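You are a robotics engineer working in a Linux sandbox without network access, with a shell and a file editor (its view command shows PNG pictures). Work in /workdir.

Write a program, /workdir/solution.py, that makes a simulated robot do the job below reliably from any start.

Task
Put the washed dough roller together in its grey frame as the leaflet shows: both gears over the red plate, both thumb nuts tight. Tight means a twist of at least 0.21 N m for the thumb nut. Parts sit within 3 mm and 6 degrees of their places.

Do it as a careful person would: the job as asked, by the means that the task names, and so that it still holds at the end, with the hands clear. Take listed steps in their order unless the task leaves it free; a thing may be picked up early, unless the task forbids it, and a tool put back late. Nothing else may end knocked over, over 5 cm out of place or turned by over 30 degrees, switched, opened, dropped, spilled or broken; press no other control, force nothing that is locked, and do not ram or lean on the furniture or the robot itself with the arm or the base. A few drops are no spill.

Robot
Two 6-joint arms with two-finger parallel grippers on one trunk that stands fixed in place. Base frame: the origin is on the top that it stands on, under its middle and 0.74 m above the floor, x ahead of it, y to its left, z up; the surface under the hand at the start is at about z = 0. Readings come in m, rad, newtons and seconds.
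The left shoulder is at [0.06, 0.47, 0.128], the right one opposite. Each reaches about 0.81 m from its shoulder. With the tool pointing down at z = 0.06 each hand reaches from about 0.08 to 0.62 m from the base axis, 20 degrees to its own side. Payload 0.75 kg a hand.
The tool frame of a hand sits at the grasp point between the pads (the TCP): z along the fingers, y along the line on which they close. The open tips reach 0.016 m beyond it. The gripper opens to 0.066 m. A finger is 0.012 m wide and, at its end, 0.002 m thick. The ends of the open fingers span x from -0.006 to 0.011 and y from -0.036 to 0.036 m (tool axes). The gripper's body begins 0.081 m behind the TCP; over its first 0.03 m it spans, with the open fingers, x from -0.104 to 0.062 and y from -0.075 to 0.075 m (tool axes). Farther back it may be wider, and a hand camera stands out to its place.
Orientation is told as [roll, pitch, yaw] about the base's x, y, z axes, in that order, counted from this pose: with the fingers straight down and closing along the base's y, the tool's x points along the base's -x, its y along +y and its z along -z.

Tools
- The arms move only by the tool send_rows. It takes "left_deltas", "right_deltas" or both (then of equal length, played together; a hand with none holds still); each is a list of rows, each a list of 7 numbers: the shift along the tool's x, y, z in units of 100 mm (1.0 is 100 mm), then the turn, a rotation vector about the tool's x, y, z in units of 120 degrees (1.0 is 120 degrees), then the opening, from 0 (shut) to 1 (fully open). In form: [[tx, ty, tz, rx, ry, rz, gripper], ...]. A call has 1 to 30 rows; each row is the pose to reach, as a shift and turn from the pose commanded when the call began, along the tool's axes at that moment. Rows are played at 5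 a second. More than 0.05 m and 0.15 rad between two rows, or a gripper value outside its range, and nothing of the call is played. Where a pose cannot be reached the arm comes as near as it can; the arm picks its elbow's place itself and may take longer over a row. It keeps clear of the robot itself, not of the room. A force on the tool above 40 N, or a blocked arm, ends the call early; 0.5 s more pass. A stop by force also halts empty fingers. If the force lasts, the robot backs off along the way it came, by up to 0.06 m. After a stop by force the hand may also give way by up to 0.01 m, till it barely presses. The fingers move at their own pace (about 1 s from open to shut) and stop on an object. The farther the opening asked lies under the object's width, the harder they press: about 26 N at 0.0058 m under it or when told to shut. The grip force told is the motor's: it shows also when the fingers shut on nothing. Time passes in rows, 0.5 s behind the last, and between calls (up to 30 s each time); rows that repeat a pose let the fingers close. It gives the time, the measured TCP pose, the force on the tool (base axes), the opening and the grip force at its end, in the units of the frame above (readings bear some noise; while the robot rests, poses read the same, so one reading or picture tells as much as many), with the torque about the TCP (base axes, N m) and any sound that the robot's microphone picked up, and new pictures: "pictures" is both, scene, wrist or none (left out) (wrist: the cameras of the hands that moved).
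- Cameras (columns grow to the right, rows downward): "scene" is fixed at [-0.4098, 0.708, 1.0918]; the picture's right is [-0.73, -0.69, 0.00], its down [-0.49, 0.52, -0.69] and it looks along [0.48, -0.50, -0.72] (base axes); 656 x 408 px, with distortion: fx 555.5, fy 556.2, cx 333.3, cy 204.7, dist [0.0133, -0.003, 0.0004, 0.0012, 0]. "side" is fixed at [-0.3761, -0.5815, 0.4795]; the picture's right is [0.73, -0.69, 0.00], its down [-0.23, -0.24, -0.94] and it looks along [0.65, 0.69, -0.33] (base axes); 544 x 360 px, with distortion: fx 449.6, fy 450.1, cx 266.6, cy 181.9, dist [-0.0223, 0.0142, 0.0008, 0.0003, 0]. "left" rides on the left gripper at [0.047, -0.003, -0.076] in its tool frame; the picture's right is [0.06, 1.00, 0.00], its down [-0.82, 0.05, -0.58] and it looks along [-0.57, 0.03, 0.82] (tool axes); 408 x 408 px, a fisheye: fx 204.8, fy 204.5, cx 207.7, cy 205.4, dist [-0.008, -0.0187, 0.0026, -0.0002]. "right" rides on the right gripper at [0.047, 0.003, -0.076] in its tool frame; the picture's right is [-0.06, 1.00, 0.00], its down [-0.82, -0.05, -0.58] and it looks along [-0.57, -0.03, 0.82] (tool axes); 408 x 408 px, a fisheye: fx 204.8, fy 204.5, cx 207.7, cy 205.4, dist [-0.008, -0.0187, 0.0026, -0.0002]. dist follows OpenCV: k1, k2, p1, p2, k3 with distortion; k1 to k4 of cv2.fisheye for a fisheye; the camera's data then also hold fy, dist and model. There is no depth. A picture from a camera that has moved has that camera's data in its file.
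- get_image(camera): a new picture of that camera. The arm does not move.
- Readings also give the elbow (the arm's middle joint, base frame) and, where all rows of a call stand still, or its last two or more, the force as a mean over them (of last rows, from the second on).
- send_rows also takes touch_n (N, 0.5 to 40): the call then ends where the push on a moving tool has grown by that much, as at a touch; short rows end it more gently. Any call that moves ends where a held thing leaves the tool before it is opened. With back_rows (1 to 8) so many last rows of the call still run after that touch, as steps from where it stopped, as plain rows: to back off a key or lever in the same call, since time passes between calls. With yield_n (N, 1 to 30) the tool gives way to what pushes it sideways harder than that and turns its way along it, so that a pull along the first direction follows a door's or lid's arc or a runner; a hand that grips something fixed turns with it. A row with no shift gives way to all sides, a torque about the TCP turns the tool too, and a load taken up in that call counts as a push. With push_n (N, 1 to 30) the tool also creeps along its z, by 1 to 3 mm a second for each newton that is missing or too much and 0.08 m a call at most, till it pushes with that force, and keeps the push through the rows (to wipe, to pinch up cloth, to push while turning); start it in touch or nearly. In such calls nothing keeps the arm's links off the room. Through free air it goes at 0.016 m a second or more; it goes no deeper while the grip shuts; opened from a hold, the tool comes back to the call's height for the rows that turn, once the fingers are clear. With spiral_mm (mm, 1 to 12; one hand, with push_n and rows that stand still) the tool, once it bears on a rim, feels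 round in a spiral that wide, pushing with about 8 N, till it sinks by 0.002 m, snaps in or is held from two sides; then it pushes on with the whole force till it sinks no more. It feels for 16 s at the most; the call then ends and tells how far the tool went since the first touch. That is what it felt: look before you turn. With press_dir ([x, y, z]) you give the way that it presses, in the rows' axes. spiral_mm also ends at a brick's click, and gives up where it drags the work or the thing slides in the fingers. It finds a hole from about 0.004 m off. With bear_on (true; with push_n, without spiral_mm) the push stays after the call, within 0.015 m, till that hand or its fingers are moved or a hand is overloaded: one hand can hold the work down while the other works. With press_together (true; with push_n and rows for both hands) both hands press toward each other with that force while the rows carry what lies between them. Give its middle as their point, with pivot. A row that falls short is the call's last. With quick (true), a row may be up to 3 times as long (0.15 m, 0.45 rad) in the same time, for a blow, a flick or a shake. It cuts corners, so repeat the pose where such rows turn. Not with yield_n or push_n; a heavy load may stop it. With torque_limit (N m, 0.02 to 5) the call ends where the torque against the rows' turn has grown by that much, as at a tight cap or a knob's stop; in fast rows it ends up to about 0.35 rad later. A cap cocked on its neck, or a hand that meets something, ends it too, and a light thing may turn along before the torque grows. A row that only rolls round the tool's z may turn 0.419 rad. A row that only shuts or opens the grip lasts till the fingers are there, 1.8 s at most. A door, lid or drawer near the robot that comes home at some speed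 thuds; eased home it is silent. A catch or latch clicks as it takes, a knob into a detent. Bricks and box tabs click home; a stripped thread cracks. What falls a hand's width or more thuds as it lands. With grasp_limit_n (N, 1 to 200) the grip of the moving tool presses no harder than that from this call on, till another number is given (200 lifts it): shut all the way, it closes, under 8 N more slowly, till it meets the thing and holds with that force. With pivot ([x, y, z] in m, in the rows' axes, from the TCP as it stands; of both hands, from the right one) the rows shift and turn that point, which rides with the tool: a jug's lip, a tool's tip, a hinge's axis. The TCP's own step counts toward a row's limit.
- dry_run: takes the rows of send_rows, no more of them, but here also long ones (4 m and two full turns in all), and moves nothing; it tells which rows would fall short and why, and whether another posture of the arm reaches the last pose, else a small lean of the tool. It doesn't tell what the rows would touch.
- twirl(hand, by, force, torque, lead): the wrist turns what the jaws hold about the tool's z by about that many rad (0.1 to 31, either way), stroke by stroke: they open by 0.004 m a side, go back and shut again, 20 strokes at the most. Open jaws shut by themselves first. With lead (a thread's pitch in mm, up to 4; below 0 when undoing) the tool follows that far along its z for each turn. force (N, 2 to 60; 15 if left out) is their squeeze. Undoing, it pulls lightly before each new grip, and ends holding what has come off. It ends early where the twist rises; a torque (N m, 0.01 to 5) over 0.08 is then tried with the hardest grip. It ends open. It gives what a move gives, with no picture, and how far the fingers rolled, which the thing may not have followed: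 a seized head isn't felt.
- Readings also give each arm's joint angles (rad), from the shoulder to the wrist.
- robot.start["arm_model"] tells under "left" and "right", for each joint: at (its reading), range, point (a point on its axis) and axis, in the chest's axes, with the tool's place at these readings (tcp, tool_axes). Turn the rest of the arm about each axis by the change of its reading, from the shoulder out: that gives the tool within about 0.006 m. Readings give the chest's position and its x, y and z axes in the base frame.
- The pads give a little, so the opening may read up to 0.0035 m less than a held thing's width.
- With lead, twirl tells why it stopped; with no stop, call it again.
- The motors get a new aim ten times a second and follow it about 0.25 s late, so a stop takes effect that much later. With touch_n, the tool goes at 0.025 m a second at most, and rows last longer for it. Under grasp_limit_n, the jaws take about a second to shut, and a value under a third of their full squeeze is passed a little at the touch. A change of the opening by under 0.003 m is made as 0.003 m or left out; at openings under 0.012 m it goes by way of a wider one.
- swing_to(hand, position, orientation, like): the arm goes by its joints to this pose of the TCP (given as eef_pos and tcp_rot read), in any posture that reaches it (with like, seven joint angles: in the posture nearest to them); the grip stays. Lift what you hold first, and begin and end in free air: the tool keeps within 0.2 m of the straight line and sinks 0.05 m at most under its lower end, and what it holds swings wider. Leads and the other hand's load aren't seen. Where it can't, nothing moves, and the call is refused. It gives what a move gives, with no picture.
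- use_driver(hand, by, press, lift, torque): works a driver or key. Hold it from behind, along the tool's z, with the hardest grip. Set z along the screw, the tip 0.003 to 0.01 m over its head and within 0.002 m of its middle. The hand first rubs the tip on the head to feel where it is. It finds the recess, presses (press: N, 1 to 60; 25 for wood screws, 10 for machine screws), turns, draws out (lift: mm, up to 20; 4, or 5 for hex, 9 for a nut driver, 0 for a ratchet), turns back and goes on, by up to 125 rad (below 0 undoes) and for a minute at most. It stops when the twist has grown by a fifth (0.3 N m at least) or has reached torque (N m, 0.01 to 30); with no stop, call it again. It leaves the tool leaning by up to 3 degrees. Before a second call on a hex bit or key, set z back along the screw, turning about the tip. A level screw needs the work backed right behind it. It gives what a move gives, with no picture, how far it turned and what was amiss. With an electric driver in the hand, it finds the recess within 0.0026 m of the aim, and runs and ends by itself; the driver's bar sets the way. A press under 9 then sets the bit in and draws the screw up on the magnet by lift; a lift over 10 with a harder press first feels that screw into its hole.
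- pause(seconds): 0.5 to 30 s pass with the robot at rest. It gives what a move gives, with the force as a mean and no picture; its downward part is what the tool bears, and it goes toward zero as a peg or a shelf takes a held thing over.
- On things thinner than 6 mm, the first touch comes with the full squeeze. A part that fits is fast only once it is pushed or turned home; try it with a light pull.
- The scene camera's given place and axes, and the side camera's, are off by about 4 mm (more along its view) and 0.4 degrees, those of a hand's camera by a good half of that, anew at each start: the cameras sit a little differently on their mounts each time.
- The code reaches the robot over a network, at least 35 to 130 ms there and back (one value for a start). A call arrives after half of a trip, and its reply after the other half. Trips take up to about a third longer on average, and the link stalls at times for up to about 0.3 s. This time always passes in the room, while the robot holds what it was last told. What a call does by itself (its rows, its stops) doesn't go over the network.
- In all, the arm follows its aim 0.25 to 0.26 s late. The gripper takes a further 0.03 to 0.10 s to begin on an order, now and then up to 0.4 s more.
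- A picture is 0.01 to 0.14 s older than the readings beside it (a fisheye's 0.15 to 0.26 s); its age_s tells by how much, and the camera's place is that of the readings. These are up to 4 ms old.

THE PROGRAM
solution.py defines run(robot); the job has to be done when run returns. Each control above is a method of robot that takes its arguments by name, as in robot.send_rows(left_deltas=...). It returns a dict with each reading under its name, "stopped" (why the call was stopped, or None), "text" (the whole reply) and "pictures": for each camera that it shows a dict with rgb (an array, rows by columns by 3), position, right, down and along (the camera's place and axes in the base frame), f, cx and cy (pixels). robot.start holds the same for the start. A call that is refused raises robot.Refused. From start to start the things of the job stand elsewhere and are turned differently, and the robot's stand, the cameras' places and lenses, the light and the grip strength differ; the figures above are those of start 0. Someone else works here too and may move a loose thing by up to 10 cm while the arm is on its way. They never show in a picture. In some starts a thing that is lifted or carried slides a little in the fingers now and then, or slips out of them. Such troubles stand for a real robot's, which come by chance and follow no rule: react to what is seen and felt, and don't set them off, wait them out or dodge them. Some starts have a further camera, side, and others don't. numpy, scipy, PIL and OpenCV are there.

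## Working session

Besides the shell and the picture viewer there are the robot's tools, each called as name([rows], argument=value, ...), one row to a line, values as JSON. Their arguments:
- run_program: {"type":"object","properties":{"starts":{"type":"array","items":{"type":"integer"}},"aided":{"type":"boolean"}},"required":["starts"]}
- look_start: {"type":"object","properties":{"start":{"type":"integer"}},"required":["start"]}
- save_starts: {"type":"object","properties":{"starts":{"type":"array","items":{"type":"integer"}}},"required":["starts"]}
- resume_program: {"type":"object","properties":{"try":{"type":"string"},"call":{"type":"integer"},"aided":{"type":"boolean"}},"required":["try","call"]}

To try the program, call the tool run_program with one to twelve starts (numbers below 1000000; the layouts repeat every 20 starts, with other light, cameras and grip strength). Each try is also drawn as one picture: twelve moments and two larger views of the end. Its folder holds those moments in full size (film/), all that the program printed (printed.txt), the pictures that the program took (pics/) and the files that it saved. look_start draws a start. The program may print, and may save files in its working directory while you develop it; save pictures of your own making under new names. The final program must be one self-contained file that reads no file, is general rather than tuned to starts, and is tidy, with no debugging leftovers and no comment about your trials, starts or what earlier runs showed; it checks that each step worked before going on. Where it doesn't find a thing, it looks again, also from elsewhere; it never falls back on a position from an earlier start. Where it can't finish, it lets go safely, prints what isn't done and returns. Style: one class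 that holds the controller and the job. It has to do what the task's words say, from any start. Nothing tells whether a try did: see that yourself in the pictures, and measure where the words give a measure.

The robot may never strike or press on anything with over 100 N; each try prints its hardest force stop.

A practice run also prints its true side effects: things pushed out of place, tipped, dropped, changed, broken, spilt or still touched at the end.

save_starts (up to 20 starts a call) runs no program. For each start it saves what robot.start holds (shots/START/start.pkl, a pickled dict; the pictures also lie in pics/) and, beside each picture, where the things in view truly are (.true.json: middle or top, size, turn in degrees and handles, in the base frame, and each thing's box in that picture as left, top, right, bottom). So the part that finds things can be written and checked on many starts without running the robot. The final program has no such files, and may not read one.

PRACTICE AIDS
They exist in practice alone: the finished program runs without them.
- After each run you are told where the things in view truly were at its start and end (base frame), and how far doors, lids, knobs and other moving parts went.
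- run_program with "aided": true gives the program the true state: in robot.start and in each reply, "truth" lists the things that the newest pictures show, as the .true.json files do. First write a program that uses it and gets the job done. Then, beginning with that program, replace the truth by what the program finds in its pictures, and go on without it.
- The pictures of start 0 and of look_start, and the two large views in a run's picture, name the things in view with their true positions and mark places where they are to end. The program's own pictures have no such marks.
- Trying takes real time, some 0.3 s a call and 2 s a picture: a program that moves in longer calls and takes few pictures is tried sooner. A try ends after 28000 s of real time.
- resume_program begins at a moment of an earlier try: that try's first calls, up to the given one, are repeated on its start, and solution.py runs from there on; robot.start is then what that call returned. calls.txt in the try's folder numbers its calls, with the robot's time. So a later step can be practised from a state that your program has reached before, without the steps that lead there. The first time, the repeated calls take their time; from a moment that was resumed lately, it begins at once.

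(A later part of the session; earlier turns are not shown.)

```bash
cd /workdir; ls runs/003_start0; head -70 runs/003_start0/printed.txt | cut -c1-400; head -30 runs/003_start0/calls.txt | cut -c1-300
```

```text
calls.txt
film
film.png
log.pkl
pics
printed.txt
solution.py
/workdir/runs/003_start0 ['.link', 'solution.py', 'printed.txt', 'pics'] True ['Refused', '__class__', '__copy__', '__deepcopy__', '__delattr__', '__dict__', '__dir__', '__doc__', '__eq__', '__firstlineno__', '__format__', '__ge__', '__getattr__', '__getattribute__', '__getstate__', '__gt__', '__hash__', '__init__', '__init_subclass__', '__le__', '__lt__', '__module__', '__ne__', '__new__', '__red
clock: 1.7
left_eef_pos: [0.3336, 0.4491, 0.2943]
left_tcp_rot: [0.003, 0.023, -0.002]
left_ft_force: [10.8, -1.8, 9.2]
left_torque: [0.09, 0.34, 0.08]
left_gripper_width: 0.0659
left_finger_force: 0.0
left_joint angles: [0.079, -0.244, 0.0, 1.611, -0.002, 1.798, 0.075]
left_elbow: [0.0451, 0.471, 0.4341]
right_eef_pos: [0.3192, -0.1544, 0.2835]
right_tcp_rot: [-0.011, 0.005, 0.002]
right_ft_force: [-5.3, -8.4, -8.8]
right_torque: [0.36, -0.17, 0.02]
right_gripper_width: 0.0659
right_finger_force: 0.1
right_joint angles: [0.883, 0.206, 0.0, 1.117, -0.002, 1.829, 0.881]
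right_elbow: [0.1359, -0.377, 0.4088]
chest position: [-0.0002, 0.0002, 0.1281]
chest axes: [[1.0, 0.0001, 0.0], [-0.0001, 1.0, 0.0], [0.0, 0.0, 1.0]]
0 (0.30700000000000005, -0.0020000000000000018, 0.2, 0, 0) [  2.6    3.   -18.6   -1.77   0.69  -0.22] [15.1, 28.6, 9.0] 5.7
taken dict_keys(['stopped', 'text', 'taken', 'truth', 'pictures'])
1 (0.30700000000000005, -0.047, 0.18, 0, 0) [  1.     2.3  -12.8   -1.6    0.69  -0.16] [11.6, 21.1, 5.8] 9.3
2 (0.30700000000000005, 0.068, 0.18, 0, 0) [  3.1  -66.3  -16.4   -1.83   0.69  -0.16] [15.5, 29.2, 7.6] 13.2
3 (0.22700000000000004, 0.018, 0.19, 0, -15) [ -2.6  -67.2  -13.6   -1.44   0.21   0.13] [5.5, 17.5, 4.0] 17.3
4 (0.14700000000000002, -0.032, 0.13, 20, -25) [ -0.9  -67.9    1.9    0.85  -0.53  -0.11] [-0.2, 1.0, 6.3] 21.6
5 (0.18700000000000003, -0.102, 0.14, 45, -20) [ -0.2  -69.     3.1    0.65  -0.8    0.17] [-1.0, 1.1, 6.3] 26.4
6 (0.277, -0.132, 0.13, 90, -25) [-7.0e-01 -6.9e+01  2.2e+00  7.3e-01 -7.2e-01 -5.0e-02] [0.9, -0.3, 6.6] 31.8
7 (0.277, -0.14200000000000002, 0.08, 90, -45) [  2.2  -66.7    1.4    0.79  -0.68   0.41] [1.8, -0.5, 6.9] 36.5
8 (0.277, -0.082, 0.18, 90, 0) [ -0.1  -68.7    5.     0.8   -0.63  -0.11] [1.4, 1.5, 6.6] 41.9
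9 (0.277, -0.012, 0.18, 90, 0) [ -2.3  -69.2    2.     0.4   -0.4    0.18] [1.3, 4.6, 6.2] 45.9
10 (0.277, 0.048, 0.18, 90, 0) [ -1.6  -69.   -12.8   -1.2    0.28   0.18] [8.5, 17.3, 5.6] 49.9
11 (0.35700000000000004, -0.102, 0.16, 130, -10) [ 4.00e-01 -6.69e+01 -4.30e+00  1.40e-01 -3.00e-02 -2.00e-02] [5.6, 5.0, 5.3] 54.8
12 (0.387, 0.018, 0.2, 0, 0) [  1.9  -66.1  -20.6   -1.43   1.32   0.19] [19.6, 24.8, 8.6] 62.1
13 (0.41700000000000004, 0.108, 0.24, 0, -10) [ -29.2  -158.1   -20.7     0.49    9.83    0.33] [0.4, 0.7, 3.0] 65.4
14 (0.41700000000000004, -0.062, 0.24, 0, -10) [-2.690e+01 -1.523e+02 -3.470e+01 -5.100e-01  1.092e+01 -4.000e-02] [14.4, 11.9, 5.3] 69.7
15 (0.40700000000000003, -0.062, 0.16, 0, -25) [-4.210e+01 -1.587e+02 -2.360e+01  3.200e-01  1.010e+01  1.200e-01] [6.0, 4.8, 4.1] 73.7
16 (0.40700000000000003, 0.098, 0.17, 0, -25) [-4.020e+01 -1.576e+02 -2.100e+01 -6.000e-02  9.990e+00  9.000e-02] [5.6, 7.4, 4.4] 78.4
0 (0.30700000000000005, 0.083, 0.18, 0, 0) [ 0.8   0.5  -7.4   0.8   0.51 -0.12] [5.3, -7.7, 5.6] 89.6
1 (0.18700000000000003, 0.158, 0.14, -45, -20) [-1.9   0.9   1.    0.28  0.13 -0.17] [-0.1, -1.4, 6.4] 94.8
2 (0.277, 0.178, 0.13, -90, -25) [ 0.8   1.7   1.    0.19  0.1  -0.06] [-2.7, -0.1, 2.4] 99.9
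3 (0.277, 0.11800000000000001, 0.18, -90, 0) [0.7  0.7  0.9  0.17 0.11 0.1 ] [2.8, -3.2, 7.1] 104.6
4 (0.277, 0.048, 0.18, -90, 0) [-0.1   0.8  -6.3   0.8   0.4   0.11] [4.3, -8.1, 5.4] 108.6
5 (0.35700000000000004, 0.13799999999999998, 0.16, -130, -10) [  1.2   -2.   -10.2    1.34   0.94  -0.05] [8.7, -8.9, 5.1] 113.5
6 (0.2, 0.27, 0.11, 14, 0) [ 0.    1.5   0.1   0.06  0.25 -0.02] [0.4, -1.5, 6.6] 121.9
7 (0.27, 0.28, 0.11, 14, 0) [-0.5   2.    1.2   0.11  0.03 -0.02] [1.3, -1.8, 6.7] 126.6
8 (0.19, 0.25, 0.11, -76, 0) [ 0.7  -0.1  -0.4   0.14 -0.08  0.08] [-0.6, -3.9, 6.1] 133.7
9 (0.19, 0.17, 0.11, -76, 0) [-0.8   0.   -0.4   0.31 -0.04 -0.09] [0.9, -2.8, 6.4] 138.4
10 (0.19, 0.14, 0.08, 0, 0) [-0.2  -2.9  -0.7   0.11 -0.   -0.29] [1.1, -3.6, 5.4] 145.2
11 (0.19, 0.075, 0.09, 0, 0) [ 0.5  -2.1   0.8   0.4   0.11 -0.11] [1.7, -2.9, 6.5] 150.5
12 (0.42, 0.15, 0.09, 0, 0) [-1.6   3.2  -2.8   0.4   0.34 -0.12] [2.9, -4.1, 4.7] 156.9
13 (0.42, 0.02, 0.11, 0, 0) [ -1.1   63.   -21.1    2.01   1.72  -0.14] [18.1, -18.9, 2.8] 162.0
1 1.7 s swing_to
2 2.6 s send_rows
3 4.5 s send_rows
4 5.7 s send_rows
5 5.9 s get_image
6 6.7 s send_rows
7 7.8 s send_rows
8 9.3 s send_rows
9 9.5 s get_image
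10 10.6 s send_rows
11 11.8 s send_rows
12 13.2 s send_rows
13 13.4 s get_image
14 14.4 s send_rows
15 16.0 s send_rows
16 17.3 s send_rows
17 17.4 s get_image
18 18.3 s send_rows
19 19.8 s send_rows
20 21.6 s send_rows
21 21.8 s get_image
22 23.2 s send_rows
23 24.7 s send_rows
24 26.4 s send_rows
25 26.6 s get_image
26 28.0 s send_rows
27 30.1 s send_rows
28 31.8 s send_rows
29 31.9 s get_image
30 33.2 s send_rows
```

```bash
cd /workdir; cat > dev/logs.py <<'E'
import pickle,glob,cv2,numpy as np
def load(run):
    d=glob.glob(f'/workdir/runs/{run:03d}_*')[0]
    return pickle.load(open(d+'/log.pkl','rb'))
def pics(run):
    out={}; last=None
    for n,k,r in load(run):
        if 'left_eef_pos' in r: last=r
        if n=='get_image':
            p=dict(r['pictures'][k['camera']]); p['read']=last; p['cam']=k['camera']; p['truth']=r.get('truth'); out[k['tag']]=p
    return out
def sheet(ims,fn,cols=3,scale=1,labels=None):
    o=[]
    for i,im in enumerate(ims):
        im=cv2.resize(im[:,:,::-1],None,fx=scale,fy=scale,interpolation=cv2.INTER_CUBIC).copy()
        if labels: cv2.putText(im,str(labels[i]),(5,22),0,.7,(0,255,255),2)
        o.append(im)
    while len(o)%cols: o.append(o[0]*0)
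    cv2.imwrite(fn,np.vstack([np.hstack(o[i:i+cols]) for i in range(0,len(o),cols)]))
E
python3 - <<'E'
import sys; sys.path.insert(0,'dev')
from logs import *
P=pics(3); K=list(P)
sheet([P[k]['rgb'] for k in K[:16]],'v/a.png',4,1,K[:16]); sheet([P[k]['rgb'] for k in K[16:]],'v/b.png',4,1,K[16:])
L=load(3)
for n,k,r in L[6:9]: print(n,r['text'][:300], r.keys())
print(L[10][2]['text'],L[11][2]['text'],L[12][2]['text'])
E
```

```text
send_rows clock: 6.7
left_eef_pos: [0.3332, 0.4496, 0.2941]
left_tcp_rot: [0.003, 0.023, 0.0]
left_ft_force: [11.1, -1.3, 9.6]
left_torque: [0.08, 0.38, 0.03]
left_gripper_width: 0.0659
left_finger_force: 0.0
left_joint angles: [0.075, -0.246, 0.0, 1.614, -0.002, 1.798, 0.073]
left_elbow: [0.0451, 0.471, 0.43 dict_keys(['stopped', 'text', 'clock', 'left_eef_pos', 'left_tcp_rot', 'left_ft_force', 'left_torque', 'left_gripper_width', 'left_finger_force', 'left_joint angles', 'left_elbow', 'right_eef_pos', 'right_tcp_rot', 'right_ft_force', 'right_torque', 'right_gripper_width', 'right_finger_force', 'right_joint angles', 'right_elbow', "right joints allow a turn about the tool's z of", 'chest position', 'chest axes', 'truth', 'pictures'])
send_rows clock: 7.8
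left_eef_pos: [0.3332, 0.4496, 0.2942]
left_tcp_rot: [0.003, 0.023, 0.0]
left_ft_force: [10.5, -1.8, 8.0]
left_torque: [0.08, 0.34, 0.03]
left_gripper_width: 0.0659
left_finger_force: 0.0
left_joint angles: [0.075, -0.246, 0.0, 1.614, -0.002, 1.798, 0.073]
left_elbow: [0.0451, 0.471, 0.43 dict_keys(['stopped', 'text', 'clock', 'left_eef_pos', 'left_tcp_rot', 'left_ft_force', 'left_torque', 'left_gripper_width', 'left_finger_force', 'left_joint angles', 'left_elbow', 'right_eef_pos', 'right_tcp_rot', 'right_ft_force', 'right_torque', 'right_gripper_width', 'right_finger_force', 'right_joint angles', 'right_elbow', "right joints allow a turn about the tool's z of", 'chest position', 'chest axes', 'truth', 'pictures'])
send_rows clock: 9.3
left_eef_pos: [0.3332, 0.4496, 0.2942]
left_tcp_rot: [0.003, 0.023, 0.0]
left_ft_force: [11.0, -1.2, 8.1]
left_mean force: [11.06, -1.64, 9.08]
left_torque: [0.06, 0.35, 0.03]
left_gripper_width: 0.0659
left_finger_force: 0.1
left_joint angles: [0.075, -0.246, 0.0, 1.614, -0.002, 1.798, 0 dict_keys(['stopped', 'text', 'clock', 'left_eef_pos', 'left_tcp_rot', 'left_ft_force', 'left_mean force', 'left_torque', 'left_gripper_width', 'left_finger_force', 'left_joint angles', 'left_elbow', 'right_eef_pos', 'right_tcp_rot', 'right_ft_force', 'right_mean force', 'right_torque', 'right_gripper_width', 'right_finger_force', 'right_joint angles', 'right_elbow', "right joints allow a turn about the tool's z of", 'chest position', 'chest axes', 'truth', 'pictures'])
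clock: 10.6
left_eef_pos: [0.3332, 0.4496, 0.2942]
left_tcp_rot: [0.003, 0.023, 0.0]
left_ft_force: [11.7, -2.0, 9.1]
left_torque: [0.1, 0.33, 0.04]
left_gripper_width: 0.0659
left_finger_force: 0.1
left_joint angles: [0.075, -0.246, 0.0, 1.614, -0.002, 1.798, 0.073]
left_elbow: [0.0451, 0.471, 0.4341]
right_eef_pos: [0.3072, -0.0459, 0.2107]
right_tcp_rot: [-0.016, 0.006, -0.004]
right_ft_force: [-4.8, -7.7, -7.6]
right_torque: [0.26, -0.23, 0.01]
right_gripper_width: 0.0659
right_finger_force: 0.0
right_joint angles: [1.044, 0.511, 0.0, 0.894, -0.003, 1.756, 1.047]
right_elbow: [0.1601, -0.2979, 0.361]
right joints allow a turn about the tool's z of: [1.92, -4.014]
chest position: [-0.0002, 0.0002, 0.1281]
chest axes: [[1.0, 0.0, 0.0], [0.0, 1.0, 0.0], [0.0, 0.0, 1.0]] clock: 11.8
left_eef_pos: [0.3331, 0.4496, 0.2942]
left_tcp_rot: [0.003, 0.023, 0.0]
left_ft_force: [11.1, -1.8, 8.9]
left_torque: [0.08, 0.31, 0.05]
left_gripper_width: 0.0659
left_finger_force: 0.0
left_joint angles: [0.075, -0.246, 0.0, 1.614, -0.002, 1.798, 0.073]
left_elbow: [0.0451, 0.471, 0.4341]
right_eef_pos: [0.309, -0.0008, 0.2214]
right_tcp_rot: [0.004, -0.007, -0.002]
right_ft_force: [-3.8, -9.5, -1.9]
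right_torque: [0.32, -0.23, 0.03]
right_gripper_width: 0.0659
right_finger_force: 0.0
right_joint angles: [1.084, 0.838, 0.0, 0.26, -0.003, 2.037, 1.084]
right_elbow: [0.1831, -0.2379, 0.284]
right hand out of reach, approached as far as the arm can: row 2 (row 2: the arm is stretched; short by 0.009 m and 0.0 rad)
right joints allow a turn about the tool's z of: [1.92, -4.014]
chest position: [-0.0002, 0.0002, 0.1281]
chest axes: [[1.0, 0.0, 0.0], [0.0, 1.0, 0.0], [0.0, 0.0, 1.0]] clock: 13.2
left_eef_pos: [0.3331, 0.4496, 0.2942]
left_tcp_rot: [0.003, 0.023, 0.0]
left_ft_force: [11.2, -2.0, 8.6]
left_mean force: [10.55, -1.94, 8.91]
left_torque: [0.07, 0.36, 0.02]
left_gripper_width: 0.0659
left_finger_force: 0.0
left_joint angles: [0.075, -0.246, 0.0, 1.614, -0.002, 1.798, 0.073]
left_elbow: [0.0451, 0.471, 0.4341]
right_eef_pos: [0.3101, 0.0017, 0.1636]
right_tcp_rot: [-0.032, 0.012, -0.003]
right_ft_force: [15.5, 29.2, 7.6]
right_mean force: [15.21, 27.16, 7.12]
right_torque: [-0.37, 0.16, 0.02]
right_gripper_width: 0.0659
right_finger_force: 0.0
right_joint angles: [1.086, 0.735, 0.0, 0.66, -0.003, 1.78, 1.086]
right_elbow: [0.1752, -0.2531, 0.311]
right joints allow a turn about the tool's z of: [1.92, -4.014]
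chest position: [-0.0002, 0.0002, 0.1281]
chest axes: [[1.0, 0.0, 0.0], [0.0, 1.0, 0.0], [0.0, 0.0, 1.0]]
```

View /workdir/v/a.png

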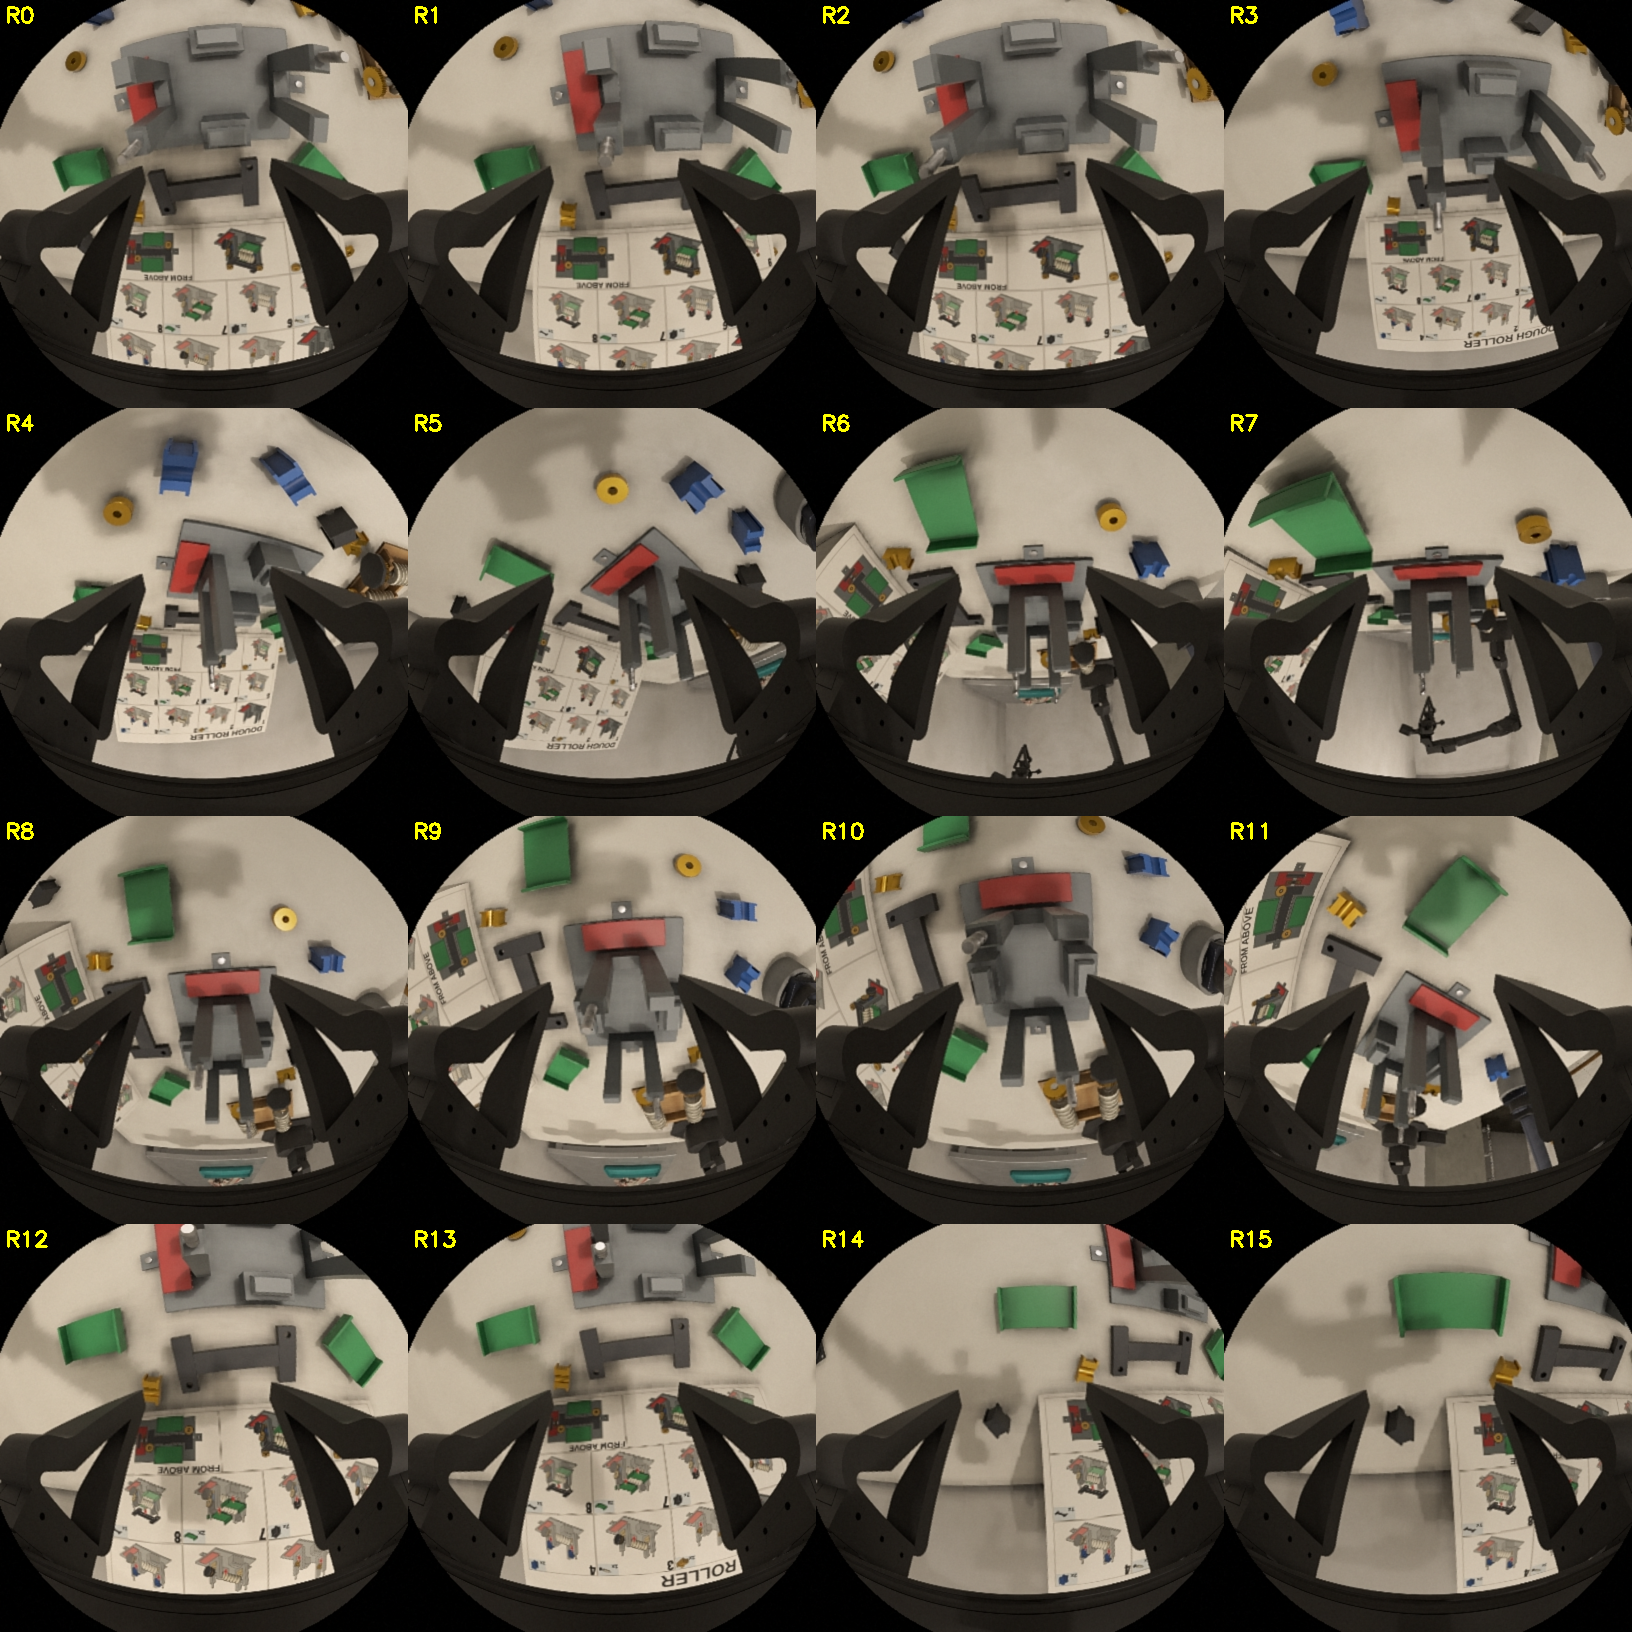

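View /workdir/v/b.png

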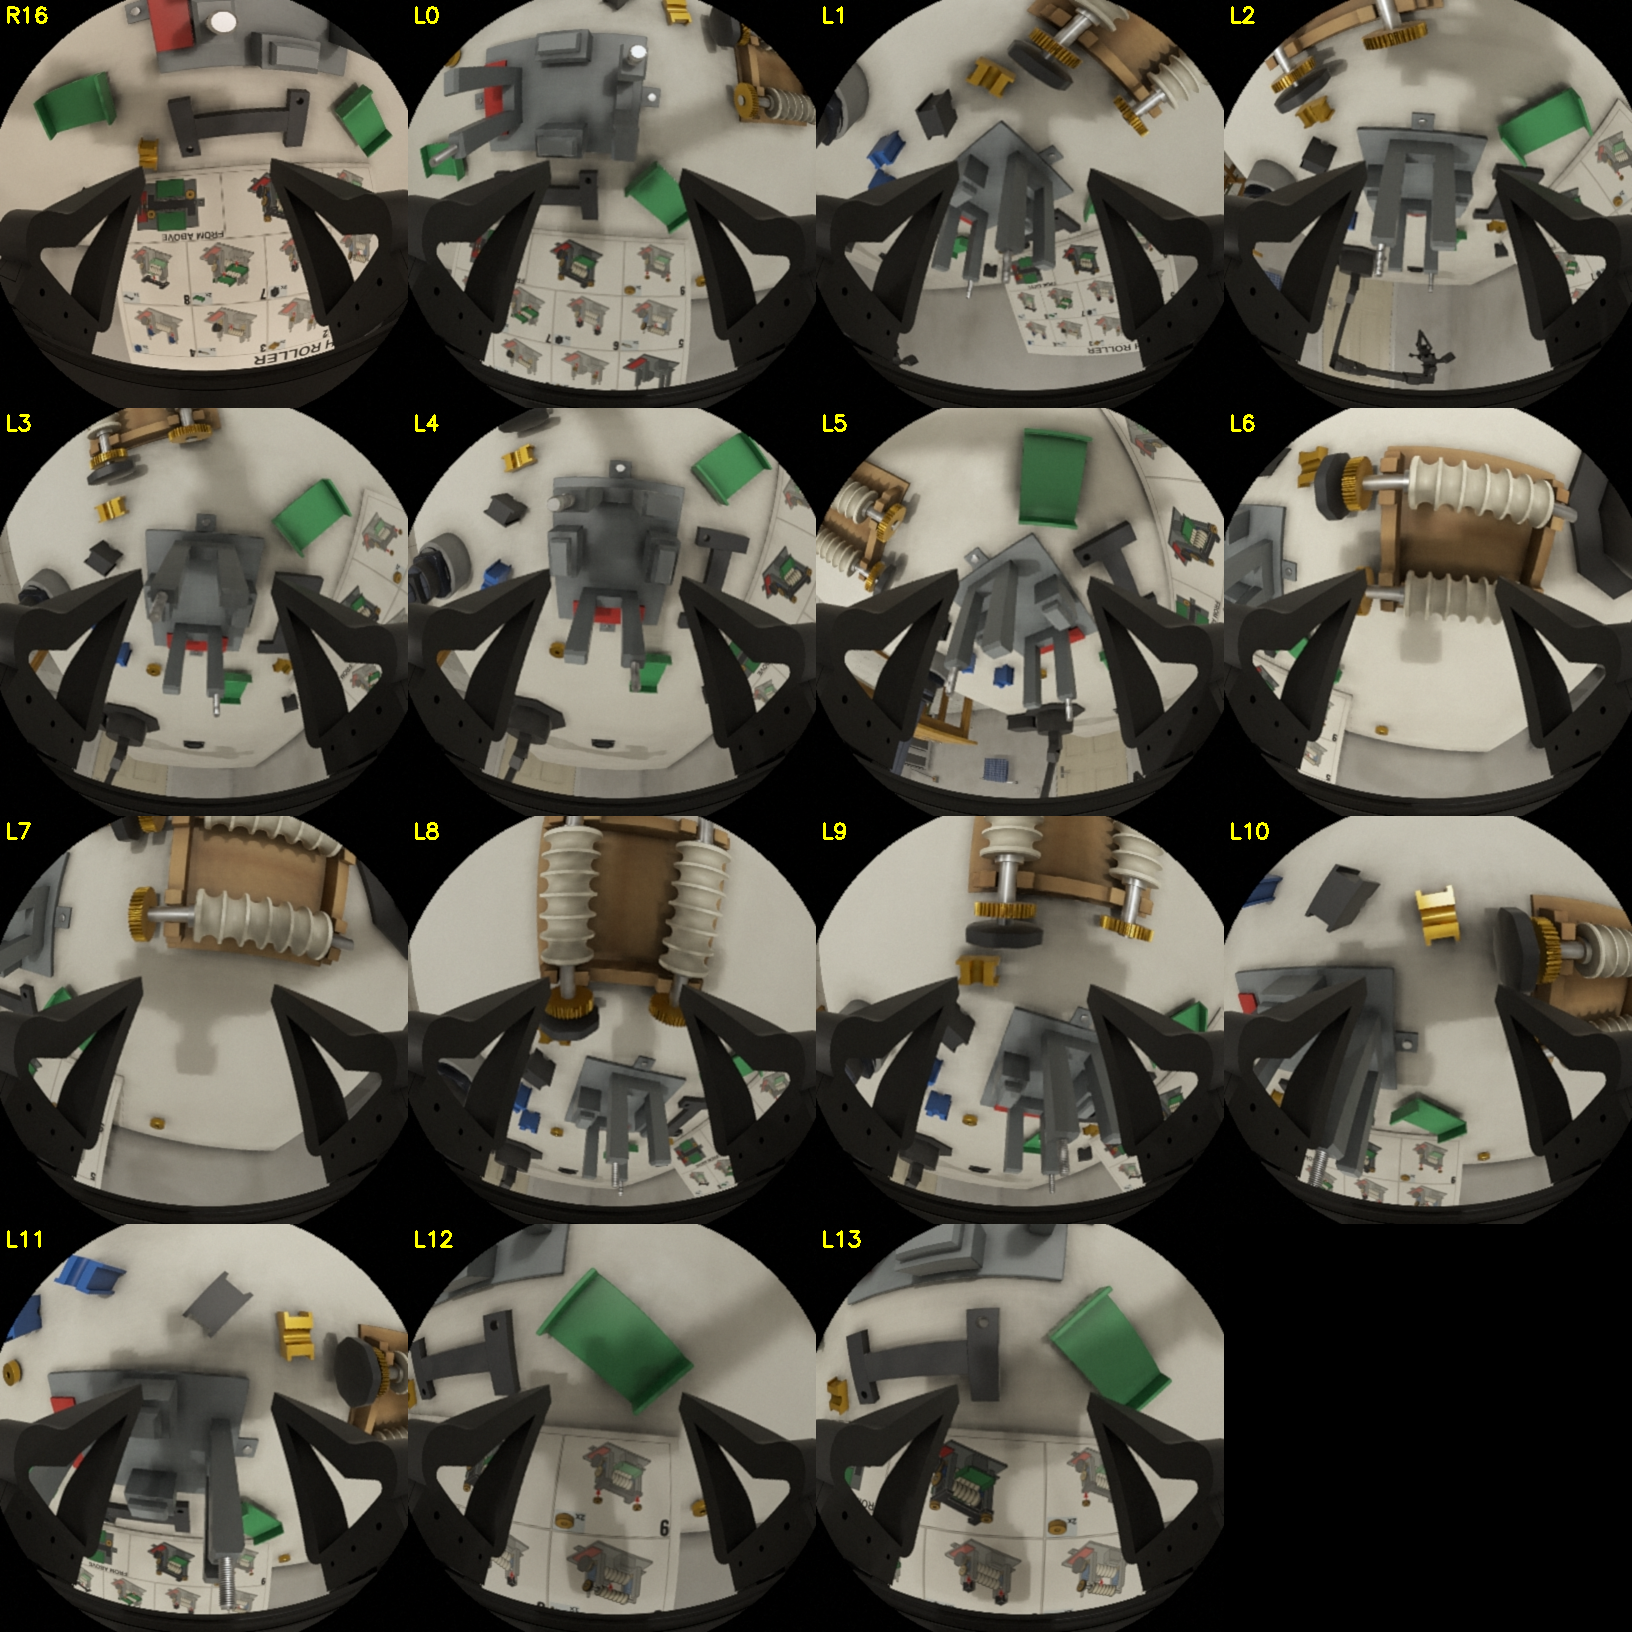

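```bash
cd /workdir; cat >> dev/logs.py <<'E'
def crop(im,x0,y0,x1,y1,s,gamma=1.0):
    c=cv2.resize(im[y0:y1,x0:x1],None,fx=s,fy=s,interpolation=cv2.INTER_LANCZOS4)
    return (255*(c/255.)**gamma).astype(np.uint8)
E
python3 - <<'E'
import sys; sys.path.insert(0,'dev')
from logs import *
P=pics(3)
ims=[crop(P['L11']['rgb'],140,150,280,400,4,.7),crop(P['L2']['rgb'],130,70,270,320,4,.7),crop(P['R6']['rgb'],140,80,280,330,4,.7)]
sheet(ims,'v/a.png',3)
ims=[crop(P['L11']['rgb'],30,10,130,110,5,.7),crop(P['L11']['rgb'],250,60,350,160,5,.7),crop(P['L10']['rgb'],60,30,160,130,5,.6),crop(P['L10']['rgb'],165,50,265,150,5,.7),crop(P['R4']['rgb'],130,10,230,110,5,.7),crop(P['R4']['rgb'],240,20,340,120,5,.7)]
sheet(ims,'v/b.png',3)
E
```

```text
(no output)
```

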